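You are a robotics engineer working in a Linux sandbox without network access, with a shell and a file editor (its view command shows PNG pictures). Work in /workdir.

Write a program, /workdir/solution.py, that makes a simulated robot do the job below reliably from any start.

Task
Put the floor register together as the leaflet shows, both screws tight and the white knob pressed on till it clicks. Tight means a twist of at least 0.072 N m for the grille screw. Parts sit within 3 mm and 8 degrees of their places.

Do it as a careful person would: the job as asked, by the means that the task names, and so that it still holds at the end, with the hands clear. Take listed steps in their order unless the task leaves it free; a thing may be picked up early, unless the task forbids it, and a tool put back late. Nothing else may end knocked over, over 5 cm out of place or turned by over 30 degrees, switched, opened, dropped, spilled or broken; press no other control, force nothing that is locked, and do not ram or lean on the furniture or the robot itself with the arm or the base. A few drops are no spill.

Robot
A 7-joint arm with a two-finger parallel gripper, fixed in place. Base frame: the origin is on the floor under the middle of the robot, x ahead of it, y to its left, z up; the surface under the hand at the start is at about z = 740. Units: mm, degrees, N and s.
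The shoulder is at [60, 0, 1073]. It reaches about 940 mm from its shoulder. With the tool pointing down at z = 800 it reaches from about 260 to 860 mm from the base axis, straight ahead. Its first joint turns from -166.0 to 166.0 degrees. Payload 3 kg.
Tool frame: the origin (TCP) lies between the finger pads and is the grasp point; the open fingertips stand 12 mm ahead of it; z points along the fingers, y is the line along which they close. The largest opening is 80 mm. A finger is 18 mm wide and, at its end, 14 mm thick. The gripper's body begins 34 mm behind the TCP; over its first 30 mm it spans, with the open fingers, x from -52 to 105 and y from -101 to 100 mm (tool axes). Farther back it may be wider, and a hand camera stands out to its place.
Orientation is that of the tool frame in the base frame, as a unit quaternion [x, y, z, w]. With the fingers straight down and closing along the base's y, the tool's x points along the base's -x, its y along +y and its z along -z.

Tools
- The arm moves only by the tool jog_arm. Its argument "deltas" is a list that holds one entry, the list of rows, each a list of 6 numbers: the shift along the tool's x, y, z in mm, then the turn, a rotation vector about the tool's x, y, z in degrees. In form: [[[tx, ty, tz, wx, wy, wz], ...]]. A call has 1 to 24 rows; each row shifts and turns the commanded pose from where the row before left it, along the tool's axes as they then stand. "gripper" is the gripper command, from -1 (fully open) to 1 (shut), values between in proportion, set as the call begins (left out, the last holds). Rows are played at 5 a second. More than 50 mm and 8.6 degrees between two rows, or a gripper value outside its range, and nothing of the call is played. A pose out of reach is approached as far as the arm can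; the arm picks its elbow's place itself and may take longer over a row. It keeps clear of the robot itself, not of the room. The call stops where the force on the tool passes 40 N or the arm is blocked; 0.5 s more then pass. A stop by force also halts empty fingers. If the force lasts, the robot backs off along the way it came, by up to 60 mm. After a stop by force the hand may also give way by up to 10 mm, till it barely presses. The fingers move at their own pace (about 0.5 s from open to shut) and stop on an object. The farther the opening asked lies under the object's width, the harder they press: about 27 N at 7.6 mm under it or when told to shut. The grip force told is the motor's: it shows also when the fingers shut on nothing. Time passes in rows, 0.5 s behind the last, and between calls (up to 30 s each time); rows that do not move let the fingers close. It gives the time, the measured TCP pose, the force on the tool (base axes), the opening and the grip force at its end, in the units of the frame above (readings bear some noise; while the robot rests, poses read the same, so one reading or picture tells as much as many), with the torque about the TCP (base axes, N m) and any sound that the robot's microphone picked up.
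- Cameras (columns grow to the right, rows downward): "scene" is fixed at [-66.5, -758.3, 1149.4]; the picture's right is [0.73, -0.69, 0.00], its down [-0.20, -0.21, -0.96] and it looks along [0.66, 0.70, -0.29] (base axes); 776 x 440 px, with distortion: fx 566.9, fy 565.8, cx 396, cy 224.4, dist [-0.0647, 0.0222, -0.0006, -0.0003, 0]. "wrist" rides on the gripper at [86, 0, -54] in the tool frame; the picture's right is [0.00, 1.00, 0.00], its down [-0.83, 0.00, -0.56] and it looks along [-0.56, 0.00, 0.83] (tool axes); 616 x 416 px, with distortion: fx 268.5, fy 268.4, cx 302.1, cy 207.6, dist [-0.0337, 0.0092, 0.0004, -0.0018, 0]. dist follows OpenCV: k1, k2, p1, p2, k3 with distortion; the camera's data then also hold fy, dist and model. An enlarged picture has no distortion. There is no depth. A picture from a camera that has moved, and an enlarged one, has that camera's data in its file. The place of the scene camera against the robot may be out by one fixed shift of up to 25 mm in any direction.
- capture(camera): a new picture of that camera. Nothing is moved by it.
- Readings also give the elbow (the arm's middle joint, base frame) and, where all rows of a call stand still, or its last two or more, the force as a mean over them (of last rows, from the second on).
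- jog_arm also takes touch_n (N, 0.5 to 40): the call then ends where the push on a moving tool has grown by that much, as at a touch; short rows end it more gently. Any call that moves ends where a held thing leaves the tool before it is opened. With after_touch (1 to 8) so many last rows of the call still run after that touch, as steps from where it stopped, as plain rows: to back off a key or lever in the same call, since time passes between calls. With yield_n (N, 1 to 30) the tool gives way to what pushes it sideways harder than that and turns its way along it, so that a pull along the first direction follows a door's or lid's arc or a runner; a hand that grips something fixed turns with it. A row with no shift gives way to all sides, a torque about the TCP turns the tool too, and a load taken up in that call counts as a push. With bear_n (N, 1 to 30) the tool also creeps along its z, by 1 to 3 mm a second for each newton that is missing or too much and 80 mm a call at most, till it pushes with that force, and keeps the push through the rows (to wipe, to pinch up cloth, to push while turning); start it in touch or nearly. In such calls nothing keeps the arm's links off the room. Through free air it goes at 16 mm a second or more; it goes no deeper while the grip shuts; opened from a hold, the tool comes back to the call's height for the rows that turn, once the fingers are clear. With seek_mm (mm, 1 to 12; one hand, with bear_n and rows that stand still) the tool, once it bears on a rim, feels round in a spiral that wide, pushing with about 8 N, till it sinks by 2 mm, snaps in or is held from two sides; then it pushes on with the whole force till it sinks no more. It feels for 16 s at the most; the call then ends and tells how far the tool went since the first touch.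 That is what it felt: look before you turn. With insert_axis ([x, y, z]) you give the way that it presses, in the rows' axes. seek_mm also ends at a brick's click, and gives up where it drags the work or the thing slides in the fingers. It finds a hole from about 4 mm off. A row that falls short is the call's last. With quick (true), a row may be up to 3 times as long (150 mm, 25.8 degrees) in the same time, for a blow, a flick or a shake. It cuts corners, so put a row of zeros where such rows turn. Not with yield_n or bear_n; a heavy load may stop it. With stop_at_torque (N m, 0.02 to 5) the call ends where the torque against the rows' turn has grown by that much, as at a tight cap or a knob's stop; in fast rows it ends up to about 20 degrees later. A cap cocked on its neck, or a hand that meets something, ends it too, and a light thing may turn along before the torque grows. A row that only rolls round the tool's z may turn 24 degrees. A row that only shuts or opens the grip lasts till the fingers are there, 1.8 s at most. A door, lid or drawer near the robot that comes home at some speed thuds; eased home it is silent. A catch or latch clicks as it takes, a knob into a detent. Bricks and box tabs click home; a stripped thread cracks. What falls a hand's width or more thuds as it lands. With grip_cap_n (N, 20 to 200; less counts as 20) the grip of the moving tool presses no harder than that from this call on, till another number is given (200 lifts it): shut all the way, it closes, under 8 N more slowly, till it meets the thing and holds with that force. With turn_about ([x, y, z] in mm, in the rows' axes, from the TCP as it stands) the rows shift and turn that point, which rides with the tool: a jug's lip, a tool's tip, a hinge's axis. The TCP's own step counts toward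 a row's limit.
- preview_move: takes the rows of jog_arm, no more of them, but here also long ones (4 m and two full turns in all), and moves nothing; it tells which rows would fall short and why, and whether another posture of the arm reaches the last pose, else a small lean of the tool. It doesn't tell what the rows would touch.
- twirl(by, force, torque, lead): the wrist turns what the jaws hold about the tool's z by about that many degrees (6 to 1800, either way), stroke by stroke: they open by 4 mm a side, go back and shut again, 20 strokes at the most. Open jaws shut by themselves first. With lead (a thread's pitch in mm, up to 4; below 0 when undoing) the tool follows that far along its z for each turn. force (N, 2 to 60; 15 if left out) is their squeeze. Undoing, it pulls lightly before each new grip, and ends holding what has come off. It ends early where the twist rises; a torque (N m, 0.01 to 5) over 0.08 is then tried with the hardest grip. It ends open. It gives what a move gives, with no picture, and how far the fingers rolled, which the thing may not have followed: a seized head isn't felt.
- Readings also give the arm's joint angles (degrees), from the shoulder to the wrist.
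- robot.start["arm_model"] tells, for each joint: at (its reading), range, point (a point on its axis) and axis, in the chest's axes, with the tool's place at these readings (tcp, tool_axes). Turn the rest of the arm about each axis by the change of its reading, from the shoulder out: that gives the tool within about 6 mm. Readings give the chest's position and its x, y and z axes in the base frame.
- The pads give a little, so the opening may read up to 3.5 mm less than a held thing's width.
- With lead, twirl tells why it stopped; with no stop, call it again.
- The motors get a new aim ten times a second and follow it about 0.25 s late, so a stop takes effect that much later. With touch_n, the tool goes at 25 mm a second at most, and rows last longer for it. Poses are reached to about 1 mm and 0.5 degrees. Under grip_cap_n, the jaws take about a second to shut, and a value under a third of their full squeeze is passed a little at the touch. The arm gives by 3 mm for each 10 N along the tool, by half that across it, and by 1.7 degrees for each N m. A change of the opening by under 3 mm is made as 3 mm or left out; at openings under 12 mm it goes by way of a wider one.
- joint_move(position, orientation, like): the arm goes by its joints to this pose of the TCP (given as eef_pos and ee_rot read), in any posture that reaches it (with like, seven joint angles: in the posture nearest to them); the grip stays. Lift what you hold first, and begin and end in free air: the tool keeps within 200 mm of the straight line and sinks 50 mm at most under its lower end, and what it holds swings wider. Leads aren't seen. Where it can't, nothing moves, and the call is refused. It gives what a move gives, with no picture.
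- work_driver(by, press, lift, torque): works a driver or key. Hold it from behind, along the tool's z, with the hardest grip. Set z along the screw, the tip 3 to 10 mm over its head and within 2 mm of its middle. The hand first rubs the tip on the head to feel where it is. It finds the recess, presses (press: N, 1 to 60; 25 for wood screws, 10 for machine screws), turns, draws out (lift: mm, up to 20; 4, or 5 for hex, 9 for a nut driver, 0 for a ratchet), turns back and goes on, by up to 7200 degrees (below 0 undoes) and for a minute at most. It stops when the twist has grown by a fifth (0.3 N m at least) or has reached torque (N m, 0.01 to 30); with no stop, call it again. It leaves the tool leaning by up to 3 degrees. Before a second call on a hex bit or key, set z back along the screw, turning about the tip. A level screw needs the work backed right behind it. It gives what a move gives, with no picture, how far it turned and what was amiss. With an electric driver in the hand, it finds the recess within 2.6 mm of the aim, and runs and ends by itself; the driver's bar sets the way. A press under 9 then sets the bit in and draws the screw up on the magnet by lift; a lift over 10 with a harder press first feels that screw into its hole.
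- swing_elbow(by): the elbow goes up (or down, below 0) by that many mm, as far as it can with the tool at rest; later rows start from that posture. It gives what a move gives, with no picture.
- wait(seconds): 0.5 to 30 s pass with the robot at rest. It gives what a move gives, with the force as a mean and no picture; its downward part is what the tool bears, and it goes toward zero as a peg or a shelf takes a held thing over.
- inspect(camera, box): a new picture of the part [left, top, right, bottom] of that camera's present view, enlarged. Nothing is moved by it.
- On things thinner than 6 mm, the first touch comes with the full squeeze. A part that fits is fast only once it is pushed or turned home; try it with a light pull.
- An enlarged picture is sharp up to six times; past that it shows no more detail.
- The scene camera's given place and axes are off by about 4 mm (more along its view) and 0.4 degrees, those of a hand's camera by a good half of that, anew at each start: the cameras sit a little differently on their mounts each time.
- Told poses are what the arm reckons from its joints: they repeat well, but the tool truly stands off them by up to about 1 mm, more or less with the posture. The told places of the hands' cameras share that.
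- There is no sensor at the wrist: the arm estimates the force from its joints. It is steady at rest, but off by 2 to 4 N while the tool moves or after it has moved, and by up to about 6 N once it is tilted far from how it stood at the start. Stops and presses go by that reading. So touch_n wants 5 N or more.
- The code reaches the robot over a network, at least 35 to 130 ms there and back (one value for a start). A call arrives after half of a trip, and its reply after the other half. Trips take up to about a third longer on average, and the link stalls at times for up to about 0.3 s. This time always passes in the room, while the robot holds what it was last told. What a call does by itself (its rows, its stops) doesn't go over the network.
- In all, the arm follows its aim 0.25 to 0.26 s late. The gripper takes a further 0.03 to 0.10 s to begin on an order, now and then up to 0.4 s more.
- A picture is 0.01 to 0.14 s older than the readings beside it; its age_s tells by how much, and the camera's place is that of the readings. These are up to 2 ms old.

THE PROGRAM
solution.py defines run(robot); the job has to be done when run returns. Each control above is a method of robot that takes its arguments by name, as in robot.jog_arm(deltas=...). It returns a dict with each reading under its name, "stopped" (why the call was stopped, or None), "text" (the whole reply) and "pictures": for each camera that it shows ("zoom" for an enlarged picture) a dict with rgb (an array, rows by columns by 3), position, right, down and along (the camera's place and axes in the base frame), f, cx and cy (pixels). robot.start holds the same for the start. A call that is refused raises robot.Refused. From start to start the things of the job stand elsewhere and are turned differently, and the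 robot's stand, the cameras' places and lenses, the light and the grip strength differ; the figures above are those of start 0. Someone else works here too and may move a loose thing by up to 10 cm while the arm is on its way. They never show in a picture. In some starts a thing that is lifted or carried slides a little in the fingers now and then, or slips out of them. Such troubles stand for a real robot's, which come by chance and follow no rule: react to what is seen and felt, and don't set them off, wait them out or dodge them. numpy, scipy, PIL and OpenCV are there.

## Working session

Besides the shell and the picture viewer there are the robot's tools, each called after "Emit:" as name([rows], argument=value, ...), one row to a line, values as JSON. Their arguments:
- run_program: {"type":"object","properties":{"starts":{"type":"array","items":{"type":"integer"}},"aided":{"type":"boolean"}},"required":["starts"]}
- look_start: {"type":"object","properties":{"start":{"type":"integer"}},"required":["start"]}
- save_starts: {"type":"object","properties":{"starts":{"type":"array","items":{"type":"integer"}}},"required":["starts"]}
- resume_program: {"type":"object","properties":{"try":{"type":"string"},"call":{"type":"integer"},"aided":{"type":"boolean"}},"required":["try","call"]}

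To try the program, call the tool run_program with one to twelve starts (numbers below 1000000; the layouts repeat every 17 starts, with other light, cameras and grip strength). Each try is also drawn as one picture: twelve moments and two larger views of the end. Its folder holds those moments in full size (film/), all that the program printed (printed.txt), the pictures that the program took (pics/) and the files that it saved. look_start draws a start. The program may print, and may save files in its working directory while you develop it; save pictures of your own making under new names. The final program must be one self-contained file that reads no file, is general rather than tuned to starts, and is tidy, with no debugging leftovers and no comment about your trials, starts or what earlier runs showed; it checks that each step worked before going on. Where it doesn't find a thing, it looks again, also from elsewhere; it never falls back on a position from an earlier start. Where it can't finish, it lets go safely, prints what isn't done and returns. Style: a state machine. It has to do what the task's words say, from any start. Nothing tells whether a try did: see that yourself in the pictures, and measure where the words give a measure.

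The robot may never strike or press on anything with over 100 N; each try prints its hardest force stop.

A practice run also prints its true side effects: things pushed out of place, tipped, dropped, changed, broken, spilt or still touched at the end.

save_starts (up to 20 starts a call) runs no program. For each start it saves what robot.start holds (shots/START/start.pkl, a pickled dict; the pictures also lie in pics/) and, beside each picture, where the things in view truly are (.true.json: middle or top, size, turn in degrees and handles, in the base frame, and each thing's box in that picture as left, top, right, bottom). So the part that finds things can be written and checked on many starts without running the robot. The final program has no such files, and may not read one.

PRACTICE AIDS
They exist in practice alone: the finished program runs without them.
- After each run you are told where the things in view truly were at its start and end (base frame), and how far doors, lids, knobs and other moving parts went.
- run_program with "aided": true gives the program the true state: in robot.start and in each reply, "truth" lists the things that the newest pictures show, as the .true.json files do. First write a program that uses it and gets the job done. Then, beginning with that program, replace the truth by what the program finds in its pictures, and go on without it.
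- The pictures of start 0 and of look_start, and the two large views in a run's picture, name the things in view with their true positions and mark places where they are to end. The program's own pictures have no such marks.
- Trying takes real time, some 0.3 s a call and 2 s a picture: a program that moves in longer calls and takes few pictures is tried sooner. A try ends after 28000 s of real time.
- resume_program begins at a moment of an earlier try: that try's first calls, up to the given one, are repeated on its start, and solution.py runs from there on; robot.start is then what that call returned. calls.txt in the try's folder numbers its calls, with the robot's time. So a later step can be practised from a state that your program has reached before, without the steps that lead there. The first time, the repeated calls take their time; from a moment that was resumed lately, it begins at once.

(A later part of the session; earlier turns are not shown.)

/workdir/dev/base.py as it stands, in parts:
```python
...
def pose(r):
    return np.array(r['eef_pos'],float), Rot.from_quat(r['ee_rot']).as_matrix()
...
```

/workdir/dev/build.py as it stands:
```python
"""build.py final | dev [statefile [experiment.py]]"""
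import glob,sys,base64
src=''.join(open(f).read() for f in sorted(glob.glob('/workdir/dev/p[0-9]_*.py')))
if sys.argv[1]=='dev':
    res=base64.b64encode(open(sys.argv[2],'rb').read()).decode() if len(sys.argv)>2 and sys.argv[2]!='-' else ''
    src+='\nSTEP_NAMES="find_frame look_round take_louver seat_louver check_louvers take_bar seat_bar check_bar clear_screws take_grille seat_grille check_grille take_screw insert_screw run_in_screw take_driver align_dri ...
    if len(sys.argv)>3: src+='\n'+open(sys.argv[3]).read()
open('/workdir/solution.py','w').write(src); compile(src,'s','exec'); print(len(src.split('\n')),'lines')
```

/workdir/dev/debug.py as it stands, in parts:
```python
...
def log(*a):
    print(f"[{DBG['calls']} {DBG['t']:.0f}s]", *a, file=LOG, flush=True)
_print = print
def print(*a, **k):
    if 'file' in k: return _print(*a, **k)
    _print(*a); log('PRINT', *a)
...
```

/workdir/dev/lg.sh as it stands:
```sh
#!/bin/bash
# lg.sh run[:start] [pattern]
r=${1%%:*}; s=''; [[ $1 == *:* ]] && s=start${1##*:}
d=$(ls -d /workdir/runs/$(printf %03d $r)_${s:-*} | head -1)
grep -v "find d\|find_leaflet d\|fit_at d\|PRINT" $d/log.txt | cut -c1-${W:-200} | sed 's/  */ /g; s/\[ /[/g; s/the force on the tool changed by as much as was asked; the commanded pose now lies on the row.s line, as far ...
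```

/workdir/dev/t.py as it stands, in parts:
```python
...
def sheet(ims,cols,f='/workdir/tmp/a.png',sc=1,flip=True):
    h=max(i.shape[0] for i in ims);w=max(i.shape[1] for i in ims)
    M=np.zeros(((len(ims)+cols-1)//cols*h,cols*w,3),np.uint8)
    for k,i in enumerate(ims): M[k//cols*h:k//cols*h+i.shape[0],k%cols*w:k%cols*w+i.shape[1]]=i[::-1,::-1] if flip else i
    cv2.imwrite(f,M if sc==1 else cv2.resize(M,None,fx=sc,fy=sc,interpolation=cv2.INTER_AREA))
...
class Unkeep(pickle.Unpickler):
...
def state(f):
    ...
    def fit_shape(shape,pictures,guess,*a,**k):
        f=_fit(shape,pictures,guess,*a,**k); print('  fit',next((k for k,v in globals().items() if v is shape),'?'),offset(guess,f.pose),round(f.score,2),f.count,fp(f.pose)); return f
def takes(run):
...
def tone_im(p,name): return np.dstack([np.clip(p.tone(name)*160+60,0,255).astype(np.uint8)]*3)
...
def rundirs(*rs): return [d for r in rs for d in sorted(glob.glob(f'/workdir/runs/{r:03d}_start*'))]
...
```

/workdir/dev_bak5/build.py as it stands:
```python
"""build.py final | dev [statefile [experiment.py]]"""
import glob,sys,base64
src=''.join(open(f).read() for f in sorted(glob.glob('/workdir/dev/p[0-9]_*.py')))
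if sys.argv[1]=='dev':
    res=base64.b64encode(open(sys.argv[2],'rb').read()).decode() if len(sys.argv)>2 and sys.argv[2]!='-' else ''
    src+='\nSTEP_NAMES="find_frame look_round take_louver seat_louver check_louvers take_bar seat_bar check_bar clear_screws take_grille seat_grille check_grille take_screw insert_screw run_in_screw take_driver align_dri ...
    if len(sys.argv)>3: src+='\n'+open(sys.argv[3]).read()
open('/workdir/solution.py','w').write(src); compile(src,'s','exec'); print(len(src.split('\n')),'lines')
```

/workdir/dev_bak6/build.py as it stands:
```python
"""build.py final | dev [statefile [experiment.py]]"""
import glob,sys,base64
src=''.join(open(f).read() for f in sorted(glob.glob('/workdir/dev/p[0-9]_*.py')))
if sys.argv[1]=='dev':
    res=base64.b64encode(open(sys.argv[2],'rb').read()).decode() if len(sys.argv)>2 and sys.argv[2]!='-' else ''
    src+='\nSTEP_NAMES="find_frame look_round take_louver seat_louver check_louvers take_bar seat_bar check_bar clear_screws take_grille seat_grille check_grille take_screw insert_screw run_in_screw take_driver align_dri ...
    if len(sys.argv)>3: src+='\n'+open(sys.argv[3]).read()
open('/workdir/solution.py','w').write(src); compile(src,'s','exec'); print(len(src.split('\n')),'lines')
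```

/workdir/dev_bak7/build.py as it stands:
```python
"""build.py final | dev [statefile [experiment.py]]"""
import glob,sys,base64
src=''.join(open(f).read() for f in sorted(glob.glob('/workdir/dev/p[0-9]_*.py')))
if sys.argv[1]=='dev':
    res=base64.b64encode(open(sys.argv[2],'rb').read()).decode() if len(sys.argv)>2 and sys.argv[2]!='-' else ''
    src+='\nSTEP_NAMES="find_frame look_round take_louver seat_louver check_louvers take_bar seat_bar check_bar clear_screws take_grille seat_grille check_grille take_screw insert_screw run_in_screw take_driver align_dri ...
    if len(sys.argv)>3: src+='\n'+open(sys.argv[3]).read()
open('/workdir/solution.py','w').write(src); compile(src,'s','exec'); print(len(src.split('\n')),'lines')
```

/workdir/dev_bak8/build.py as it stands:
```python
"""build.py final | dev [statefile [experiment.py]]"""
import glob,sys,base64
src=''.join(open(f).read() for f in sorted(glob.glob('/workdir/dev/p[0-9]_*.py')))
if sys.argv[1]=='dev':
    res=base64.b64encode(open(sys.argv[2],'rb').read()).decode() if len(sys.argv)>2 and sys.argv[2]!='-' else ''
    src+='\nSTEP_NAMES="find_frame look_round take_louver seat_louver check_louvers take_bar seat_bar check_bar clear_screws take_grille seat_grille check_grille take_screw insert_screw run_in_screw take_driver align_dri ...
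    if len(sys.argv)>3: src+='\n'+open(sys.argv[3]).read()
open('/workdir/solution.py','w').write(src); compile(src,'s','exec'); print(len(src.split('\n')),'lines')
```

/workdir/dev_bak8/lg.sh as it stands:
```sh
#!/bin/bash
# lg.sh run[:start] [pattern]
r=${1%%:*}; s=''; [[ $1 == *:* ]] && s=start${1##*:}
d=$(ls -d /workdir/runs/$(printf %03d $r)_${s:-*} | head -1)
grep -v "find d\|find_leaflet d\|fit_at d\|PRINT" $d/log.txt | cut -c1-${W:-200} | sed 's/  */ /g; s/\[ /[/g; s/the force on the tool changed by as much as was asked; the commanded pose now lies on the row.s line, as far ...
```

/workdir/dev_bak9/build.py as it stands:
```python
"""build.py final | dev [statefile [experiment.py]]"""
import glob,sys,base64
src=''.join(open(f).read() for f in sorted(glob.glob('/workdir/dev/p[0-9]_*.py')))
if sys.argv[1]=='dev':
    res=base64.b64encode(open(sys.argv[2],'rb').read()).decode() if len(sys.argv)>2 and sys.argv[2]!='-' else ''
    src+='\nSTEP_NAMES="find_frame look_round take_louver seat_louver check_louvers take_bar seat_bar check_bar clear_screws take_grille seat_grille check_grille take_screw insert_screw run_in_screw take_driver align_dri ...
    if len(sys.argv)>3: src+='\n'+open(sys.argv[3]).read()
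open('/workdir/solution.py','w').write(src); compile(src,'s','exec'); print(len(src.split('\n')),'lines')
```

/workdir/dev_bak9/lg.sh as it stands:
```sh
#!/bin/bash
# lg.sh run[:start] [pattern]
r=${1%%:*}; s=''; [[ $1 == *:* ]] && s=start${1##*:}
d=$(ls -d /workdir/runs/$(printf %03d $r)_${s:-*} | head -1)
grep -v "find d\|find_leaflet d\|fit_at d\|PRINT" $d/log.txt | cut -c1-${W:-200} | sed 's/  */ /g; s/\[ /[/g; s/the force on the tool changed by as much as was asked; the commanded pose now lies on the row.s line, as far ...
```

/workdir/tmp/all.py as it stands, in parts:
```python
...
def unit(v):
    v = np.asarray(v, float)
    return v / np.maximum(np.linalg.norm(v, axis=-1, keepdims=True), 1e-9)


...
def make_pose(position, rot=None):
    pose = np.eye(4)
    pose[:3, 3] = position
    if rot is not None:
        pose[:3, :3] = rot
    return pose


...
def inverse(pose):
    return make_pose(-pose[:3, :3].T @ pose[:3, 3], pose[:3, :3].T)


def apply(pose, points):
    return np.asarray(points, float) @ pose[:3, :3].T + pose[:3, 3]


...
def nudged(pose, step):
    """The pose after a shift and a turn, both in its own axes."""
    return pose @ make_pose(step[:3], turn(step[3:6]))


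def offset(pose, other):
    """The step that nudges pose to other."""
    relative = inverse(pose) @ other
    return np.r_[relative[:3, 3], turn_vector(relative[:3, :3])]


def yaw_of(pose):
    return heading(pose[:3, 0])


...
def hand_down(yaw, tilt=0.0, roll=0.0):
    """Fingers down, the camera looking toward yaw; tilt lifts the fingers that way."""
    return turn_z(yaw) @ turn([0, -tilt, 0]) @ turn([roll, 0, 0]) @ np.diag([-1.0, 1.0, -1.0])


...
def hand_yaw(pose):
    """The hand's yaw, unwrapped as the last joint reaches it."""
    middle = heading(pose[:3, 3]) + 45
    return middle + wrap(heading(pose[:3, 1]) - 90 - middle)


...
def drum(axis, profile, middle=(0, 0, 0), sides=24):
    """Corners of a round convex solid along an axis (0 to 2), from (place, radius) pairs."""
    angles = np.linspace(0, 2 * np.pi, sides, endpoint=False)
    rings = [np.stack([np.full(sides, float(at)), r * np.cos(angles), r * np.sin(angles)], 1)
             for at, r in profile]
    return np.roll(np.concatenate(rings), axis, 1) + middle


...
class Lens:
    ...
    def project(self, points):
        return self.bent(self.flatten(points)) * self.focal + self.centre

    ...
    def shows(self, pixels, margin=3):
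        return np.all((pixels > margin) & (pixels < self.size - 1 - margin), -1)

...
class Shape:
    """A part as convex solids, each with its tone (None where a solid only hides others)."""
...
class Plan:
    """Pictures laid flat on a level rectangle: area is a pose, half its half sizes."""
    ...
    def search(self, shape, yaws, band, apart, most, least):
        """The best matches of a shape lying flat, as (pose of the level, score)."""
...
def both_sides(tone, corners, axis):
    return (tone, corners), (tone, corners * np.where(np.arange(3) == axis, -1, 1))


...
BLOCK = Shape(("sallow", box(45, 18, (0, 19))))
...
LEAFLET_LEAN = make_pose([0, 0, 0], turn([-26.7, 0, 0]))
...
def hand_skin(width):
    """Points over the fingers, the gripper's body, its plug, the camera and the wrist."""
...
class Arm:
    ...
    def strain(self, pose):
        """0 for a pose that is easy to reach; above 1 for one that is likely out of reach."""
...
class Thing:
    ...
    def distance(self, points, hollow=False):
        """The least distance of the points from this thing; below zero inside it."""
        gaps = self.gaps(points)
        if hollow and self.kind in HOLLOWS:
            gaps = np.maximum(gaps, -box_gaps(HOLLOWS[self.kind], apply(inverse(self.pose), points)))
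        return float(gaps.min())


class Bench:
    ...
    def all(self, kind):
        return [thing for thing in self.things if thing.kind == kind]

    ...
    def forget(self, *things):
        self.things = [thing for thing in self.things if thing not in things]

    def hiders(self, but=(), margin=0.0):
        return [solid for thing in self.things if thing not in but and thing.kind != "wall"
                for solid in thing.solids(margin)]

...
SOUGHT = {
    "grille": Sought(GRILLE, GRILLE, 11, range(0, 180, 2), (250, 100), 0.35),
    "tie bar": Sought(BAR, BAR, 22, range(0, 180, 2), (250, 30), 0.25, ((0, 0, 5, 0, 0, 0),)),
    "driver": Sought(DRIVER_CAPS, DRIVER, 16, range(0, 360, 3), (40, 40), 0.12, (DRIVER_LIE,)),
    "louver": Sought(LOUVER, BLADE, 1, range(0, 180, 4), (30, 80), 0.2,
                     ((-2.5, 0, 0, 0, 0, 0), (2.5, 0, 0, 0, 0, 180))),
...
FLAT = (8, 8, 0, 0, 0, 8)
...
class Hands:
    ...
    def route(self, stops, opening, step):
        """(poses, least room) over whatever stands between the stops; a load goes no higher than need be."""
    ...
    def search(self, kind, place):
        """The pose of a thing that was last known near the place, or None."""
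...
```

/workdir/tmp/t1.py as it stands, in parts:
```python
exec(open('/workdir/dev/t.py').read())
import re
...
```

View /workdir/runs/060_start214/film.png

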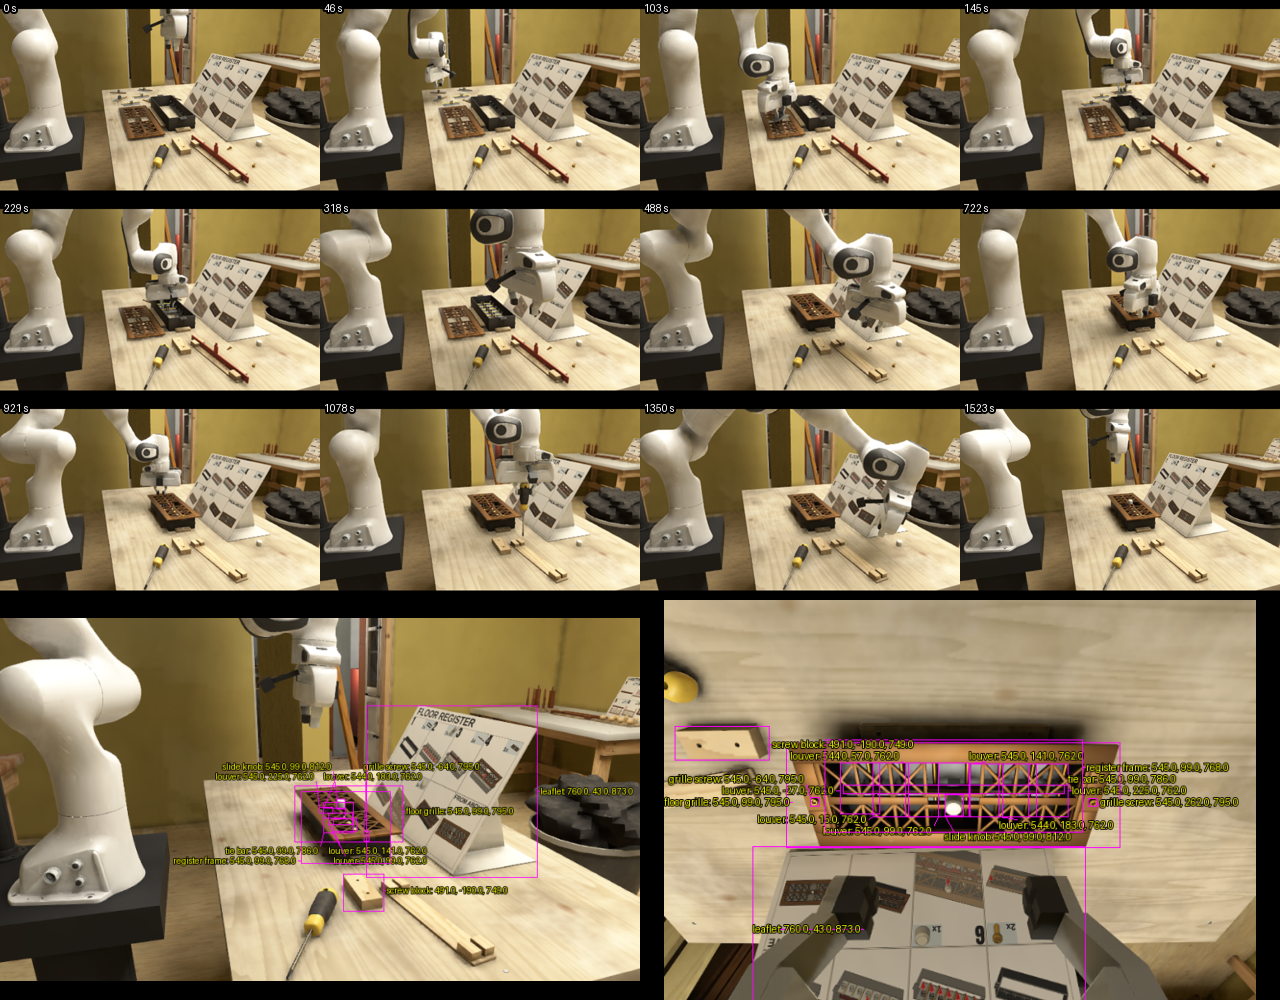

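```bash
cd /workdir && python3 - <<'E'
exec(open('/workdir/dev/t.py').read())
d='/workdir/runs/060_start214'
job=state(d+'/state594.pkl'); T=[p for p in takes(d) if p.call>=590]
L=job.bench.all('leaflet')[0]; B=inverse(job.bench.pose)
for p in T:
    print(p.call,p.who,apply(B,p.hand[:3,3]).round(),(B@p.hand)[:3,2],round(hand_yaw(p.hand)-yaw_of(job.bench.pose)),'room',round(L.distance(apply(p.hand,hand_skin(80)))), 'wrist', round(L.distance((lambda f,b:(p.hand[:3,3]-207*f+88*unit(b-(b@f)*f))[None])(p.hand[:3,2],job.arm.shoulder-p.hand[:3,3]))))
ims=[]
for p in T:
    if p.call in [q.call for q in T[:20]]:
        im=p.rgb[:,:,::-1].copy()
        c=apply(L.pose@LEAFLET_LEAN,[[x,0,z] for x,z in ((-212,0),(212,0),(212,300),(-212,300),(-212,0))])
        pts=np.concatenate(np.linspace(c[:-1],c[1:],200)); px=p.project(pts); ok=p.shows(px)&(apply(inverse(p.pose),pts)[:,2]>30)
        for q in px[ok]: cv2.circle(im,(int(q[0]),int(q[1])),1,(0,255,0),-1)
        if ok.any():
            im=im[::-1,::-1].copy(); cv2.putText(im,str(p.call),(5,30),0,1,(255,0,255),2); ims.append(im)
print(len(ims)); sheet(ims[:9],3,sc=.6,flip=False)
E
```

```text
591 snap [ 359. -109.  136.] [-0.27 -0.47 -0.84] 60 room 181 wrist 335
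594 snap [ 321. -144.  142.] [-0.1  -0.02 -0.99] 10 room 216 wrist 449
599 snap [355. 160. 205.] [ 0.   -0.18 -0.98] 91 room 38 wrist 204
602 snap [366. 191.  80.] [-0.19  0.14 -0.97] 141 room 27 wrist 166
606 snap [392. 198. 149.] [-0.18 -0.24 -0.96] 55 room 8 wrist 165
610 snap [391. 196. 187.] [-0.18 -0.24 -0.96] 55 room 7 wrist 191
619 snap [353. 164. 206.] [ 0.01 -0.18 -0.98] 92 room 35 wrist 202
622 snap [366. 192.  81.] [-0.18  0.14 -0.97] 141 room 26 wrist 165
626 snap [391. 197. 156.] [-0.18 -0.24 -0.95] 53 room 8 wrist 168
630 snap [389. 192. 181.] [-0.18 -0.24 -0.95] 53 room 6 wrist 187
639 snap [353. 163. 206.] [ 0.   -0.18 -0.98] 91 room 36 wrist 203
642 snap [365. 192.  81.] [-0.19  0.15 -0.97] 141 room 26 wrist 165
646 snap [390. 191.  95.] [-0.27 -0.23 -0.94] 44 room 19 wrist 153
650 snap [379. 184. 145.] [-0.25 -0.11 -0.96] 63 room -2 wrist 183
669 snap [435.  90. 210.] [-0.16 -0.3  -0.94] 62 room 87 wrist 269
672 snap [435. 105.  82.] [ 0.04 -0.09 -0.99] 112 room 79 wrist 210
675 snap [446. 110.  81.] [-0.09 -0.18 -0.98] 63 room 59 wrist 212
678 snap [446.  96.  82.] [-0.11 -0.02 -0.99] 12 room 87 wrist 243
681 close_up [439. 100.  81.] [ 0.    0.01 -1.  ] 77 room 54 wrist 231
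691 snap [ -0.  -1. 106.] [-0.    0.01 -1.  ] 180 room 70 wrist 315
4
```

View /workdir/tmp/a.png

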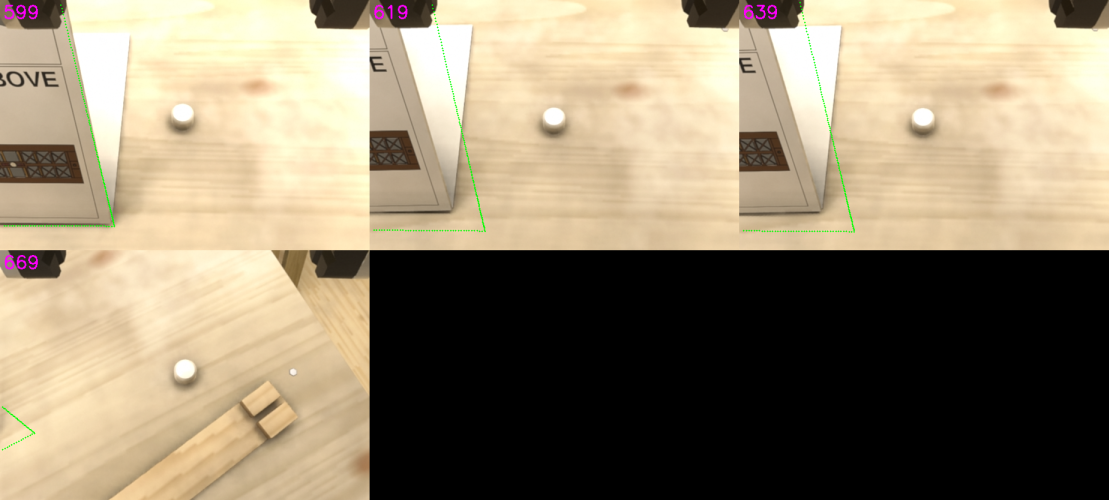

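```bash
cd /workdir && cat > dev/x1.py <<'E'
def experiment(job):
    arm=job.arm
    def pv(goal):
        poses,room=job.route([arm.aim,goal],30,40); poses=[arm.aim]+poses[::len(poses)//23+1]+[goal]
        t=time.time(); r=job.robot.preview_move(deltas=[[offset(a,b).tolist() for a,b in zip(poses,poses[1:])]])
        _print(len(poses)-1,'rows, strain',round(arm.strain(goal),2),round(time.time()-t,2),'s',{k:v for k,v in r.items() if k not in('text','pictures')}); _print(r['text'][:700])
    pv(make_pose([600,-100,850],hand_down(30)))
    pv(make_pose([800,-350,950],hand_down(30)))
    pv(make_pose([780,-250,850],hand_down(-20,-25)))
    pv(make_pose([420,-100,800],hand_down(0,45)))
    pv(make_pose([520,-100,900],hand_down(-125)))
E
python3 dev/build.py dev runs/060_start219/state239.pkl dev/x1.py
```

```text
2833 lines
```

Emit:
resume_program(try="060_start219", call=239)

```text
start 219: the program ran to its end; ended at 419 s after 5 calls; force stops 0; side effects: none; picture: runs/065_start219/film.png
truly, at the start (base frame, mm): louver middle [343.0, 277.0, 750.0], turned -112.0 degrees; louver middle [397.0, 375.0, 750.0], turned -73.0 degrees; louver middle [421.0, 493.0, 750.0], turned -73.0 degrees; louver middle [360.0, 566.0, 750.0], turned -87.0 degrees; louver middle [654.0, 243.0, 750.0], turned -19.0 degrees; louver middle [495.0, 291.0, 750.0], turned -92.0 degrees; louver middle [594.0, 405.0, 750.0], turned -17.0 degrees; tie bar middle [582.0, -346.0, 772.0], turned -90.0 degrees; floor grille middle [369.0, 45.0, 745.0], turned -87.0 degrees; grille screw middle [485.0, -373.0, 743.0], turned -105.0 degrees; grille screw middle [645.0, -88.0, 743.0], turned 174.0 degrees; slide knob middle [749.0, -312.0, 749.0], turned -167.0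 degrees; register frame middle [545.0, 50.0, 768.0], turned -90.0 degrees; leaflet middle [809.0, 9.0, 873.0], turned -90.0 degrees; screw block middle [490.0, -240.0, 749.0], turned -90.0 degrees
truly, at the end (base frame, mm): louver middle [545.0, 50.0, 762.0], turned -90.0 degrees; louver middle [545.0, 8.0, 762.0], turned -90.0 degrees; louver middle [544.0, 176.0, 762.0], turned -90.0 degrees; louver middle [545.0, 134.0, 762.0], turned -90.0 degrees; louver middle [545.0, -76.0, 762.0], turned -90.0 degrees; louver middle [545.0, -34.0, 762.0], turned -90.0 degrees; louver middle [544.0, 92.0, 762.0], turned -90.0 degrees; tie bar middle [544.0, 50.0, 786.0], turned 90.0 degrees; floor grille middle [369.0, 45.0, 745.0], turned -87.0 degrees; grille screw middle [485.0, -373.0, 743.0], turned -105.0 degrees; grille screw middle [645.0, -88.0, 743.0], turned 174.0 degrees; slide knob middle [749.0, -312.0, 749.0], turned -167.0 degrees; register frame middle [545.0, 50.0, 768.0], turned -90.0 degrees; leaflet middle [809.0, 9.0, 873.0], turned -90.0 degrees; screw block middle [490.0, -240.0, 749.0], turned -90.0 degrees; cross screwdriver middle [337.0, -284.0, 755.0], turned -74.0 degrees
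8 rows, strain 0.0 0.16 s {'stopped': None, 'every row is in reach': ''}
every row is in reach
16 rows, strain 1.49 0.44 s {'stopped': None, 'would fall short': 'row 15 (row 15: the arm is stretched; short by 19.0 mm and 1.0 degrees; no clear posture reaches the last pose from here; it does with the tool turned by [-26.0, -15.0, 0.0] degrees about the base axes)'}
would fall short: row 15 (row 15: the arm is stretched; short by 19.0 mm and 1.0 degrees; no clear posture reaches the last pose from here; it does with the tool turned by [-26.0, -15.0, 0.0] degrees about the base axes)
13 rows, strain 2.27 0.45 s {'stopped': None, 'would fall short': 'row 11, 12, 13 (row 11: the arm is stretched; short by 37.0 mm and 2.0 degrees; no clear posture reaches the last pose from here; it does with the tool turned by [-10.0, -28.0, 0.0] degrees about the base axes)'}
would fall short: row 11, 12, 13 (row 11: the arm is stretched; short by 37.0 mm and 2.0 degrees; no clear posture reaches the last pose from here; it does with the tool turned by [-10.0, -28.0, 0.0] degrees about the base axes)
8 rows, strain 1.62 0.24 s {'stopped': None, 'every row is in reach': ''}
every row is in reach
14 rows, strain 1.1 0.2 s {'stopped': None, 'every row is in reach': ''}
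every row is in reach
calls 244 pics 0 sim 0s real 2s cpu 1s
```

```bash
cd /workdir && W=180 dev/lg.sh 60:209 | awk '/STEP take_knob/{f=1} f' | grep "SEARCH\|TROUBLE\|grip\|STEP take\|feel" | head -24; python3 - <<'E'
exec(open('/workdir/dev/t.py').read())
ims=[]
for d in rundirs(46,48,51,52,53,60):
    L=[l for l in open(d+'/log.txt') if 'SURVEY' in l]
    if not L or 'block' in L[0]: continue
    c=int(L[0][1:].split()[0]); n=min(k for k in (int(os.path.basename(f)[5:-4]) for f in glob.glob(d+'/state*.pkl')) if k>=c)
    job=state(f'{d}/state{n}.pkl'); P=[p for p in takes(d) if p.call<=c][-3:]
    bench=job.bench; s=SOUGHT['block']; hid=bench.hiders([t for t in bench.things if t.kind in('stand','screw')],1)
    plan=Plan(P,nudged(bench.pose,[-10,10,s.level,0,0,0]),(565,285),2,hid)
    m=plan.search(s.mark,s.yaws,7,s.apart,4,0.05)
    tr=nudged(bench.pose,[290,-55,0,0,0,0])
    print(d[-12:],[(apply(inverse(bench.pose),p[:3,3])[:2].round().tolist(),round(v,2),round(fit_shape(BLOCK,P,p,FLAT,8,hid,1.2).score,2)) for p,v in m],'true fit',round(fit_shape(BLOCK,P,tr,FLAT,8,hid,1.2).score,2))
    p=max(P,key=lambda p:-np.linalg.norm(p.project(tr[:3,3])-p.centre)); x,y=p.project(tr[:3,3]).astype(int)
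    cr=lambda im:cv2.resize(im[max(y-50,0):y+50,max(x-70,0):x+70],(280,200))
    ims+= [cr(p.rgb[:,:,::-1]),cr(tone_im(p,'sallow'))]
sheet(ims[:24],4)
E
```

```text
[547 1400s] STEP take_knob
[547 1400s] TROUBLE take_knob the knob does not stand handy
[618 1523s] SEARCH knob [-171.81 289.49 0. ] -> (array([-1.86, -21.69, 76.66]), 'x', array([0., -0., -1.]), 'z', array([0., -1., 0.])) []
[618 1523s] STEP take_stray
[621 1532s] feel [-0. -0. -36.] False h 98.3 aim [-1.15 0.98 0.88] F [0.3, -1.2, 0.2]
[625 1538s] feel [-0. -0. -14.] False h 83.4 aim [-0.3 0.55 0.42] F [0.3, -0.2, 1.1]
[626 1540s] grip 0 -> 0.0 32.9
[627 1541s] grip 35.7 -> 36.0 0.1
[627 1541s] TROUBLE take_stray the fingers missed the knob
[680 1635s] SEARCH knob [-1.86 -21.69 76.66] -> (array([-2.16, -21.93, 79.17]), 'x', array([0., -0., -1.]), 'z', array([0., -1., 0.])) []
[680 1635s] STEP take_stray
[684 1652s] feel [-0. -0. -36.] False h 95.0 aim [1.27 -0.38 0.71] F [-0.1, 0.8, 0.1]
[687 1657s] feel [-0. -0. -14.] False h 81.6 aim [1.11 -0.36 1.4 ] F [0.0, -1.0, 0.2]
[688 1659s] grip 0 -> 0.0 32.4
[689 1660s] grip 35.8 -> 36.0 0.0
[689 1660s] TROUBLE take_stray the fingers missed the knob
[815 1882s] SEARCH knob [-2.16 -21.93 79.17] -> (array([476.01, -21.43, -1.51]), 'x', array([-0., 1., 0.]), 'z', array([0., 0., 1.])) []
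[815 1882s] STEP take_stray
[819 1894s] feel [-0. -0. -36.] False h 29.9 aim [-1.08 -1.02 0.9 ] F [0.0, -0.6, 2.0]
[822 1898s] feel [-0. -0. -14.] False h 15.1 aim [-0.59 -1.34 0.59] F [0.4, -0.8, 0.9]
[823 1900s] grip 0 -> 18.9 42.1
[826 1908s] feel [-0. -0. -17.] False h 24.3 aim [-0.8 -1.21 1.08] F [0.2, 0.1, 1.7]
[827 1910s] feel [-0. -0. -16.] True h 15.2 aim [0. 0. 0.] F [-0.8, -1.2, 2.6]
[828 1911s] grip 30.9 -> 30.9 0.0
048_start164 [([291.0, -59.0], 0.34, 0.26), ([481.0, 9.0], 0.2, 0.02), ([401.0, -5.0], 0.19, 0.0), ([-557.0, -231.0], 0.19, 0.02)] true fit 0.47
048_start165 [([291.0, -57.0], 0.41, 0.42), ([257.0, 11.0], 0.2, 0.06), ([401.0, 5.0], 0.2, 0.02), ([-47.0, -243.0], 0.16, 0.07)] true fit 0.53
051_start174 [([291.0, -57.0], 0.37, 0.33), ([423.0, 43.0], 0.25, 0.03), ([333.0, 51.0], 0.2, 0.02), ([-557.0, -231.0], 0.16, 0.0)] true fit 0.56
051_start178 [([291.0, -55.0], 0.36, 0.41), ([433.0, -3.0], 0.21, 0.25), ([289.0, 37.0], 0.18, 0.03), ([-557.0, -233.0], 0.17, 0.1)] true fit 0.4
051_start180 [([289.0, -59.0], 0.38, 0.41), ([-531.0, -257.0], 0.17, 0.0), ([-47.0, -245.0], 0.17, 0.05), ([457.0, 25.0], 0.17, 0.34)] true fit 0.42
052_start185 [([289.0, -55.0], 0.39, 0.41), ([469.0, 19.0], 0.22, 0.04), ([321.0, 15.0], 0.2, 0.03), ([471.0, 63.0], 0.18, 0.02)] true fit 0.41
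052_start190 [([289.0, 133.0], 0.22, 0.53), ([437.0, 171.0], 0.21, 0.74), ([-557.0, 45.0], 0.16, 0.02), ([371.0, 143.0], 0.15, 0.0)] true fit 0.0
052_start192 [([291.0, -57.0], 0.37, 0.37), ([-557.0, -235.0], 0.2, 0.03), ([265.0, 15.0], 0.19, 0.11), ([-557.0, 61.0], 0.18, 0.0)] true fit 0.38
053_start198 [([293.0, -57.0], 0.22, 0.5), ([363.0, 37.0], 0.19, 0.26), ([-557.0, -233.0], 0.17, 0.02), ([409.0, -3.0], 0.17, 0.05)] true fit 0.5
053_start207 [([277.0, 127.0], 0.28, 0.31), ([-557.0, -231.0], 0.27, 0.06), ([351.0, 137.0], 0.25, 0.25), ([299.0, -57.0], 0.22, 0.53)] true fit 0.53
060_start211 [([405.0, 29.0], 0.19, 0.03), ([-557.0, -231.0], 0.18, 0.01), ([-355.0, 139.0], 0.17, 0.0), ([271.0, 25.0], 0.17, 0.09)] true fit 0.48
060_start215 [([289.0, -57.0], 0.36, 0.4), ([479.0, 9.0], 0.17, 0.06), ([385.0, -7.0], 0.17, 0.02), ([-557.0, -231.0], 0.17, 0.03)] true fit 0.55
```

View /workdir/tmp/a.png

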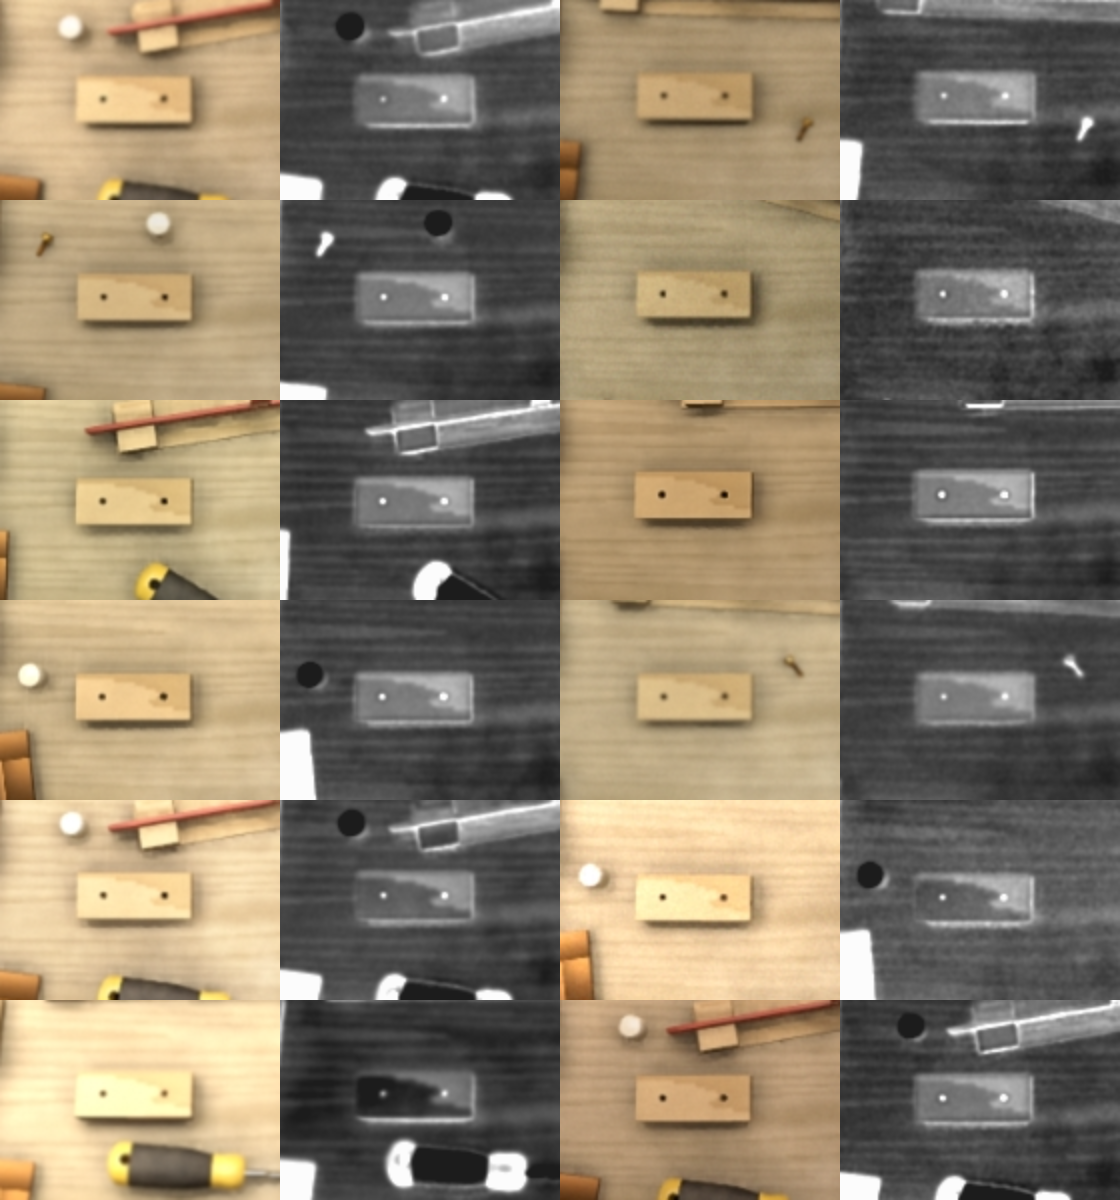

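```bash
cd /workdir && cat > tmp/b.py <<'E'
exec(open('/workdir/dev/t.py').read())
H=Shape(*both_sides("dark", drum(2, [(18, 2.8), (18.1, 2.8)], (24, 0, 0)), 0))
bad=0
for d in rundirs(46,48,51,52,53,60):
    L=[l for l in open(d+'/log.txt') if 'SURVEY' in l]
    c=int(L[0][1:].split()[0]); n=min(k for k in (int(os.path.basename(f)[5:-4]) for f in glob.glob(d+'/state*.pkl')) if k>=c)
    job=state(f'{d}/state{n}.pkl'); P=[p for p in takes(d) if p.call<=c][-3:]
    bench=job.bench; bench.forget(*bench.all('block')); hid=bench.hiders([t for t in bench.things if t.kind in('stand','screw')],1)
    plan=Plan(P,nudged(bench.pose,[-10,10,18,0,0,0]),(565,285),2,hid)
    m=plan.search(H,range(0,180,4),7,(40,25),6,0.05)
    r=[(apply(inverse(bench.pose),p[:3,3])[:2].round().tolist(),round(v,2),round(fit_shape(H,P,p,FLAT,8,hid,1.2).score,2)) for p,v in m]
    ok=[x for x in r if abs(x[0][0]-290)<8 and abs(x[0][1]+55)<8]; no=[x for x in r if x not in ok]
    print(d[-12:],ok[:1],'rank',r.index(ok[0]) if ok else None,'| other',sorted(no,key=lambda x:-x[1]*x[2])[:1])
E
python3 tmp/b.py | awk 'NR%2==0 || /None|rank [1-9]/' | cut -c1-130; grep -n "locate_knob" runs/060_start209/log.txt | cut -c1-170 | head -12
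```

```text
046_start148 [] rank None | other [([-573.0, 59.0], 0.49, 0.6)]
046_start149 [([289.0, -55.0], 0.41, 1.0)] rank 1 | other [([-573.0, 13.0], 0.36, 0.5)]
046_start151 [] rank None | other [([-573.0, -5.0], 0.48, 0.5)]
046_start152 [] rank None | other [([285.0, -75.0], 0.43, 0.56)]
046_start153 [] rank None | other [([-573.0, -1.0], 0.38, 0.5)]
046_start154 [] rank None | other [([-573.0, 61.0], 0.44, 0.5)]
046_start155 [] rank None | other [([-573.0, -53.0], 0.49, 0.5)]
046_start156 [([289.0, -55.0], 0.35, 1.0)] rank 5 | other [([405.0, 163.0], 0.35, 0.67)]
046_start157 [([289.0, -55.0], 0.42, 1.0)] rank 0 | other [([419.0, 49.0], 0.34, 0.62)]
046_start159 [([291.0, -55.0], 0.45, 1.0)] rank 2 | other [([-573.0, 51.0], 0.48, 0.5)]
046_start160 [([291.0, -55.0], 0.44, 1.0)] rank 5 | other [([-573.0, 53.0], 0.45, 0.5)]
048_start161 [([291.0, -55.0], 0.45, 1.0)] rank 2 | other [([-573.0, 59.0], 0.48, 0.5)]
048_start162 [] rank None | other [([287.0, -77.0], 0.41, 0.62)]
048_start163 [] rank None | other [([269.0, -31.0], 0.41, 0.79)]
048_start164 [] rank None | other [([-573.0, 13.0], 0.37, 0.5)]
048_start165 [] rank None | other [([271.0, 23.0], 0.39, 0.3)]
048_start166 [([291.0, -55.0], 0.46, 1.0)] rank 0 | other [([-573.0, -11.0], 0.44, 0.5)]
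048_start167 [([291.0, -55.0], 0.38, 1.0)] rank 3 | other [([-573.0, -1.0], 0.41, 0.5)]
048_start168 [([291.0, -55.0], 0.44, 1.0)] rank 2 | other [([-573.0, 15.0], 0.41, 0.5)]
048_start169 [([291.0, -53.0], 0.44, 0.94)] rank 5 | other [([-573.0, -7.0], 0.54, 0.5)]
048_start170 [] rank None | other [([93.0, -73.0], 0.4, 0.5)]
048_start171 [] rank None | other [([-573.0, 57.0], 0.48, 0.6)]
048_start172 [] rank None | other [([-573.0, -39.0], 0.42, 0.5)]
051_start173 [([291.0, -53.0], 0.4, 1.0)] rank 4 | other [([-573.0, -51.0], 0.47, 0.5)]
051_start174 [([291.0, -55.0], 0.4, 1.0)] rank 2 | other [([413.0, 51.0], 0.37, 0.46)]
051_start175 [([291.0, -55.0], 0.51, 1.0)] rank 3 | other [([-573.0, -7.0], 0.56, 0.5)]
051_start176 [([291.0, -53.0], 0.47, 0.94)] rank 4 | other [([-573.0, -5.0], 0.52, 0.5)]
051_start177 [] rank None | other [([225.0, 41.0], 0.47, 0.55)]
051_start178 [] rank None | other [([-573.0, -3.0], 0.48, 0.5)]
051_start179 [([289.0, -55.0], 0.4, 1.0)] rank 3 | other [([-573.0, -7.0], 0.5, 0.5)]
051_start180 [([289.0, -57.0], 0.44, 0.81)] rank 1 | other [([269.0, -33.0], 0.39, 0.6)]
051_start182 [] rank None | other [([-573.0, 61.0], 0.44, 0.5)]
051_start184 [([291.0, -55.0], 0.51, 1.0)] rank 0 | other [([-93.0, -71.0], 0.41, 1.0)]
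052_start185 [([289.0, -53.0], 0.55, 0.5)] rank 2 | other [([-535.0, 139.0], 0.68, 0.75)]
052_start186 [] rank None | other [([-573.0, -57.0], 0.5, 0.38)]
052_start187 [] rank None | other [([287.0, -75.0], 0.49, 0.69)]
052_start188 [] rank None | other [([-573.0, 51.0], 0.44, 0.5)]
052_start189 [([289.0, -53.0], 0.51, 1.0)] rank 3 | other [([-573.0, 1.0], 0.5, 0.5)]
052_start190 [([289.0, -55.0], 0.43, 1.0)] rank 2 | other [([-573.0, 61.0], 0.44, 0.5)]
052_start191 [([291.0, -55.0], 0.47, 1.0)] rank 2 | other [([-573.0, -1.0], 0.44, 0.5)]
052_start192 [] rank None | other [([-573.0, -7.0], 0.49, 0.5)]
052_start193 [] rank None | other [([403.0, 17.0], 0.43, 0.67)]
052_start194 [] rank None | other [([305.0, -77.0], 0.5, 0.5)]
052_start195 [([289.0, -55.0], 0.4, 1.0)] rank 4 | other [([-573.0, -1.0], 0.42, 0.5)]
052_start196 [] rank None | other [([-573.0, -9.0], 0.47, 0.5)]
053_start197 [([289.0, -55.0], 0.43, 1.0)] rank 3 | other [([269.0, -29.0], 0.47, 0.71)]
053_start198 [([291.0, -55.0], 0.4, 1.0)] rank 2 | other [([303.0, -31.0], 0.36, 0.75)]
053_start199 [([289.0, -55.0], 0.41, 1.0)] rank 5 | other [([-573.0, -5.0], 0.47, 0.5)]
053_start200 [([291.0, -55.0], 0.4, 1.0)] rank 2 | other [([253.0, 37.0], 0.38, 0.33)]
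053_start201 [] rank None | other [([285.0, -77.0], 0.4, 0.56)]
053_start202 [([289.0, -55.0], 0.45, 1.0)] rank 1 | other [([291.0, 27.0], 0.43, 0.67)]
053_start203 [([289.0, -55.0], 0.44, 1.0)] rank 5 | other [([-573.0, -7.0], 0.48, 0.5)]
053_start204 [] rank None | other [([-573.0, 1.0], 0.39, 0.5)]
053_start205 [([291.0, -53.0], 0.39, 1.0)] rank 5 | other [([-573.0, 57.0], 0.48, 0.5)]
053_start206 [([289.0, -55.0], 0.41, 1.0)] rank 5 | other [([-573.0, -53.0], 0.49, 0.5)]
053_start207 [([289.0, -55.0], 0.37, 1.0)] rank 3 | other [([-573.0, 43.0], 0.45, 0.5)]
053_start208 [([289.0, -55.0], 0.41, 0.94)] rank 1 | other [([-573.0, 13.0], 0.4, 0.5)]
060_start209 [([291.0, -55.0], 0.45, 1.0)] rank 4 | other [([-573.0, -5.0], 0.51, 0.5)]
060_start210 [([291.0, -55.0], 0.46, 1.0)] rank 3 | other [([-573.0, -9.0], 0.52, 0.5)]
060_start211 [] rank None | other [([-573.0, 1.0], 0.4, 0.5)]
060_start212 [] rank None | other [([-573.0, -3.0], 0.45, 0.5)]
060_start213 [] rank None | other [([-573.0, 1.0], 0.45, 0.5)]
060_start214 [] rank None | other [([269.0, -29.0], 0.42, 0.86)]
060_start215 [([291.0, -55.0], 0.42, 1.0)] rank 1 | other [([-573.0, -11.0], 0.45, 0.5)]
060_start216 [] rank None | other [([213.0, 17.0], 0.42, 0.55)]
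060_start217 [([291.0, -55.0], 0.39, 1.0)] rank 3 | other [([-573.0, 13.0], 0.48, 0.5)]
060_start218 [([289.0, -55.0], 0.44, 1.0)] rank 2 | other [([-573.0, 3.0], 0.42, 0.5)]
060_start219 [] rank None | other [([-573.0, 53.0], 0.43, 0.5)]
060_start220 [] rank None | other [([285.0, -77.0], 0.45, 0.56)]
356:[570 1433s]   fit#106 KNOB_BODY locate_knob[0.24, 0.23, 0.23, 0.22, 0.22] d [0. 0. 0. 0. 0. 0.] score 0.24 n 649 at [789.25 147.41 752.41] 120.0
357:[570 1433s]    locate_knob [  1.76 147.55   9.5 ] -> None
358:[582 1454s]   fit#107 KNOB_BODY locate_knob[0.55, 0.5, 0.48, 0.48, 0.45] d [0. 0. 0. 0. 0. 0.] score 0.55 n 537 at [654.04 142.4  814.03] 90.0
359:[582 1454s]    locate_knob [ 0.2   9.59 70.5 ] -> None
360:[591 1471s]   fit#108 KNOB_BODY locate_knob[0.52, 0.52, 0.5, 0.47, 0.44] d [0. 0. 0. 0. 0. 0.] score 0.52 n 575 at [650.55 121.24 816.87] -90.0
361:[591 1471s]    locate_knob [35.47  5.73 70.5 ] -> None
362:[600 1488s]   fit#109 KNOB_BODY locate_knob[0.52, 0.49, 0.46, 0.46, 0.44] d [0. 0. 0. 0. 0. 0.] score 0.52 n 635 at [649.9   94.05 812.45] -90.0
363:[600 1488s]    locate_knob [62.9   4.98 70.5 ] -> None
364:[609 1506s]   fit#110 KNOB_BODY locate_knob[0.48, 0.47, 0.47, 0.46, 0.46] d [0. 0. 0. 0. 0. 0.] score 0.48 n 563 at [659.9   63.66 800.02] -140.0
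365:[609 1506s]    locate_knob [90.33  5.02 70.5 ] -> None
366:[618 1523s]   fit#111 KNOB_BODY locate_knob[0.61, 0.57, 0.57, 0.55, 0.45] d [0. 0. 0. 0. 0. 0.] score 0.61 n 669 at [624.37 150.88 816.66] 180.0
367:[618 1523s]    locate_knob [  0.26 -29.59  70.5 ] -> (array([ -1.86, -21.69,  76.66]), array([ 0., -1.,  0.]))
```

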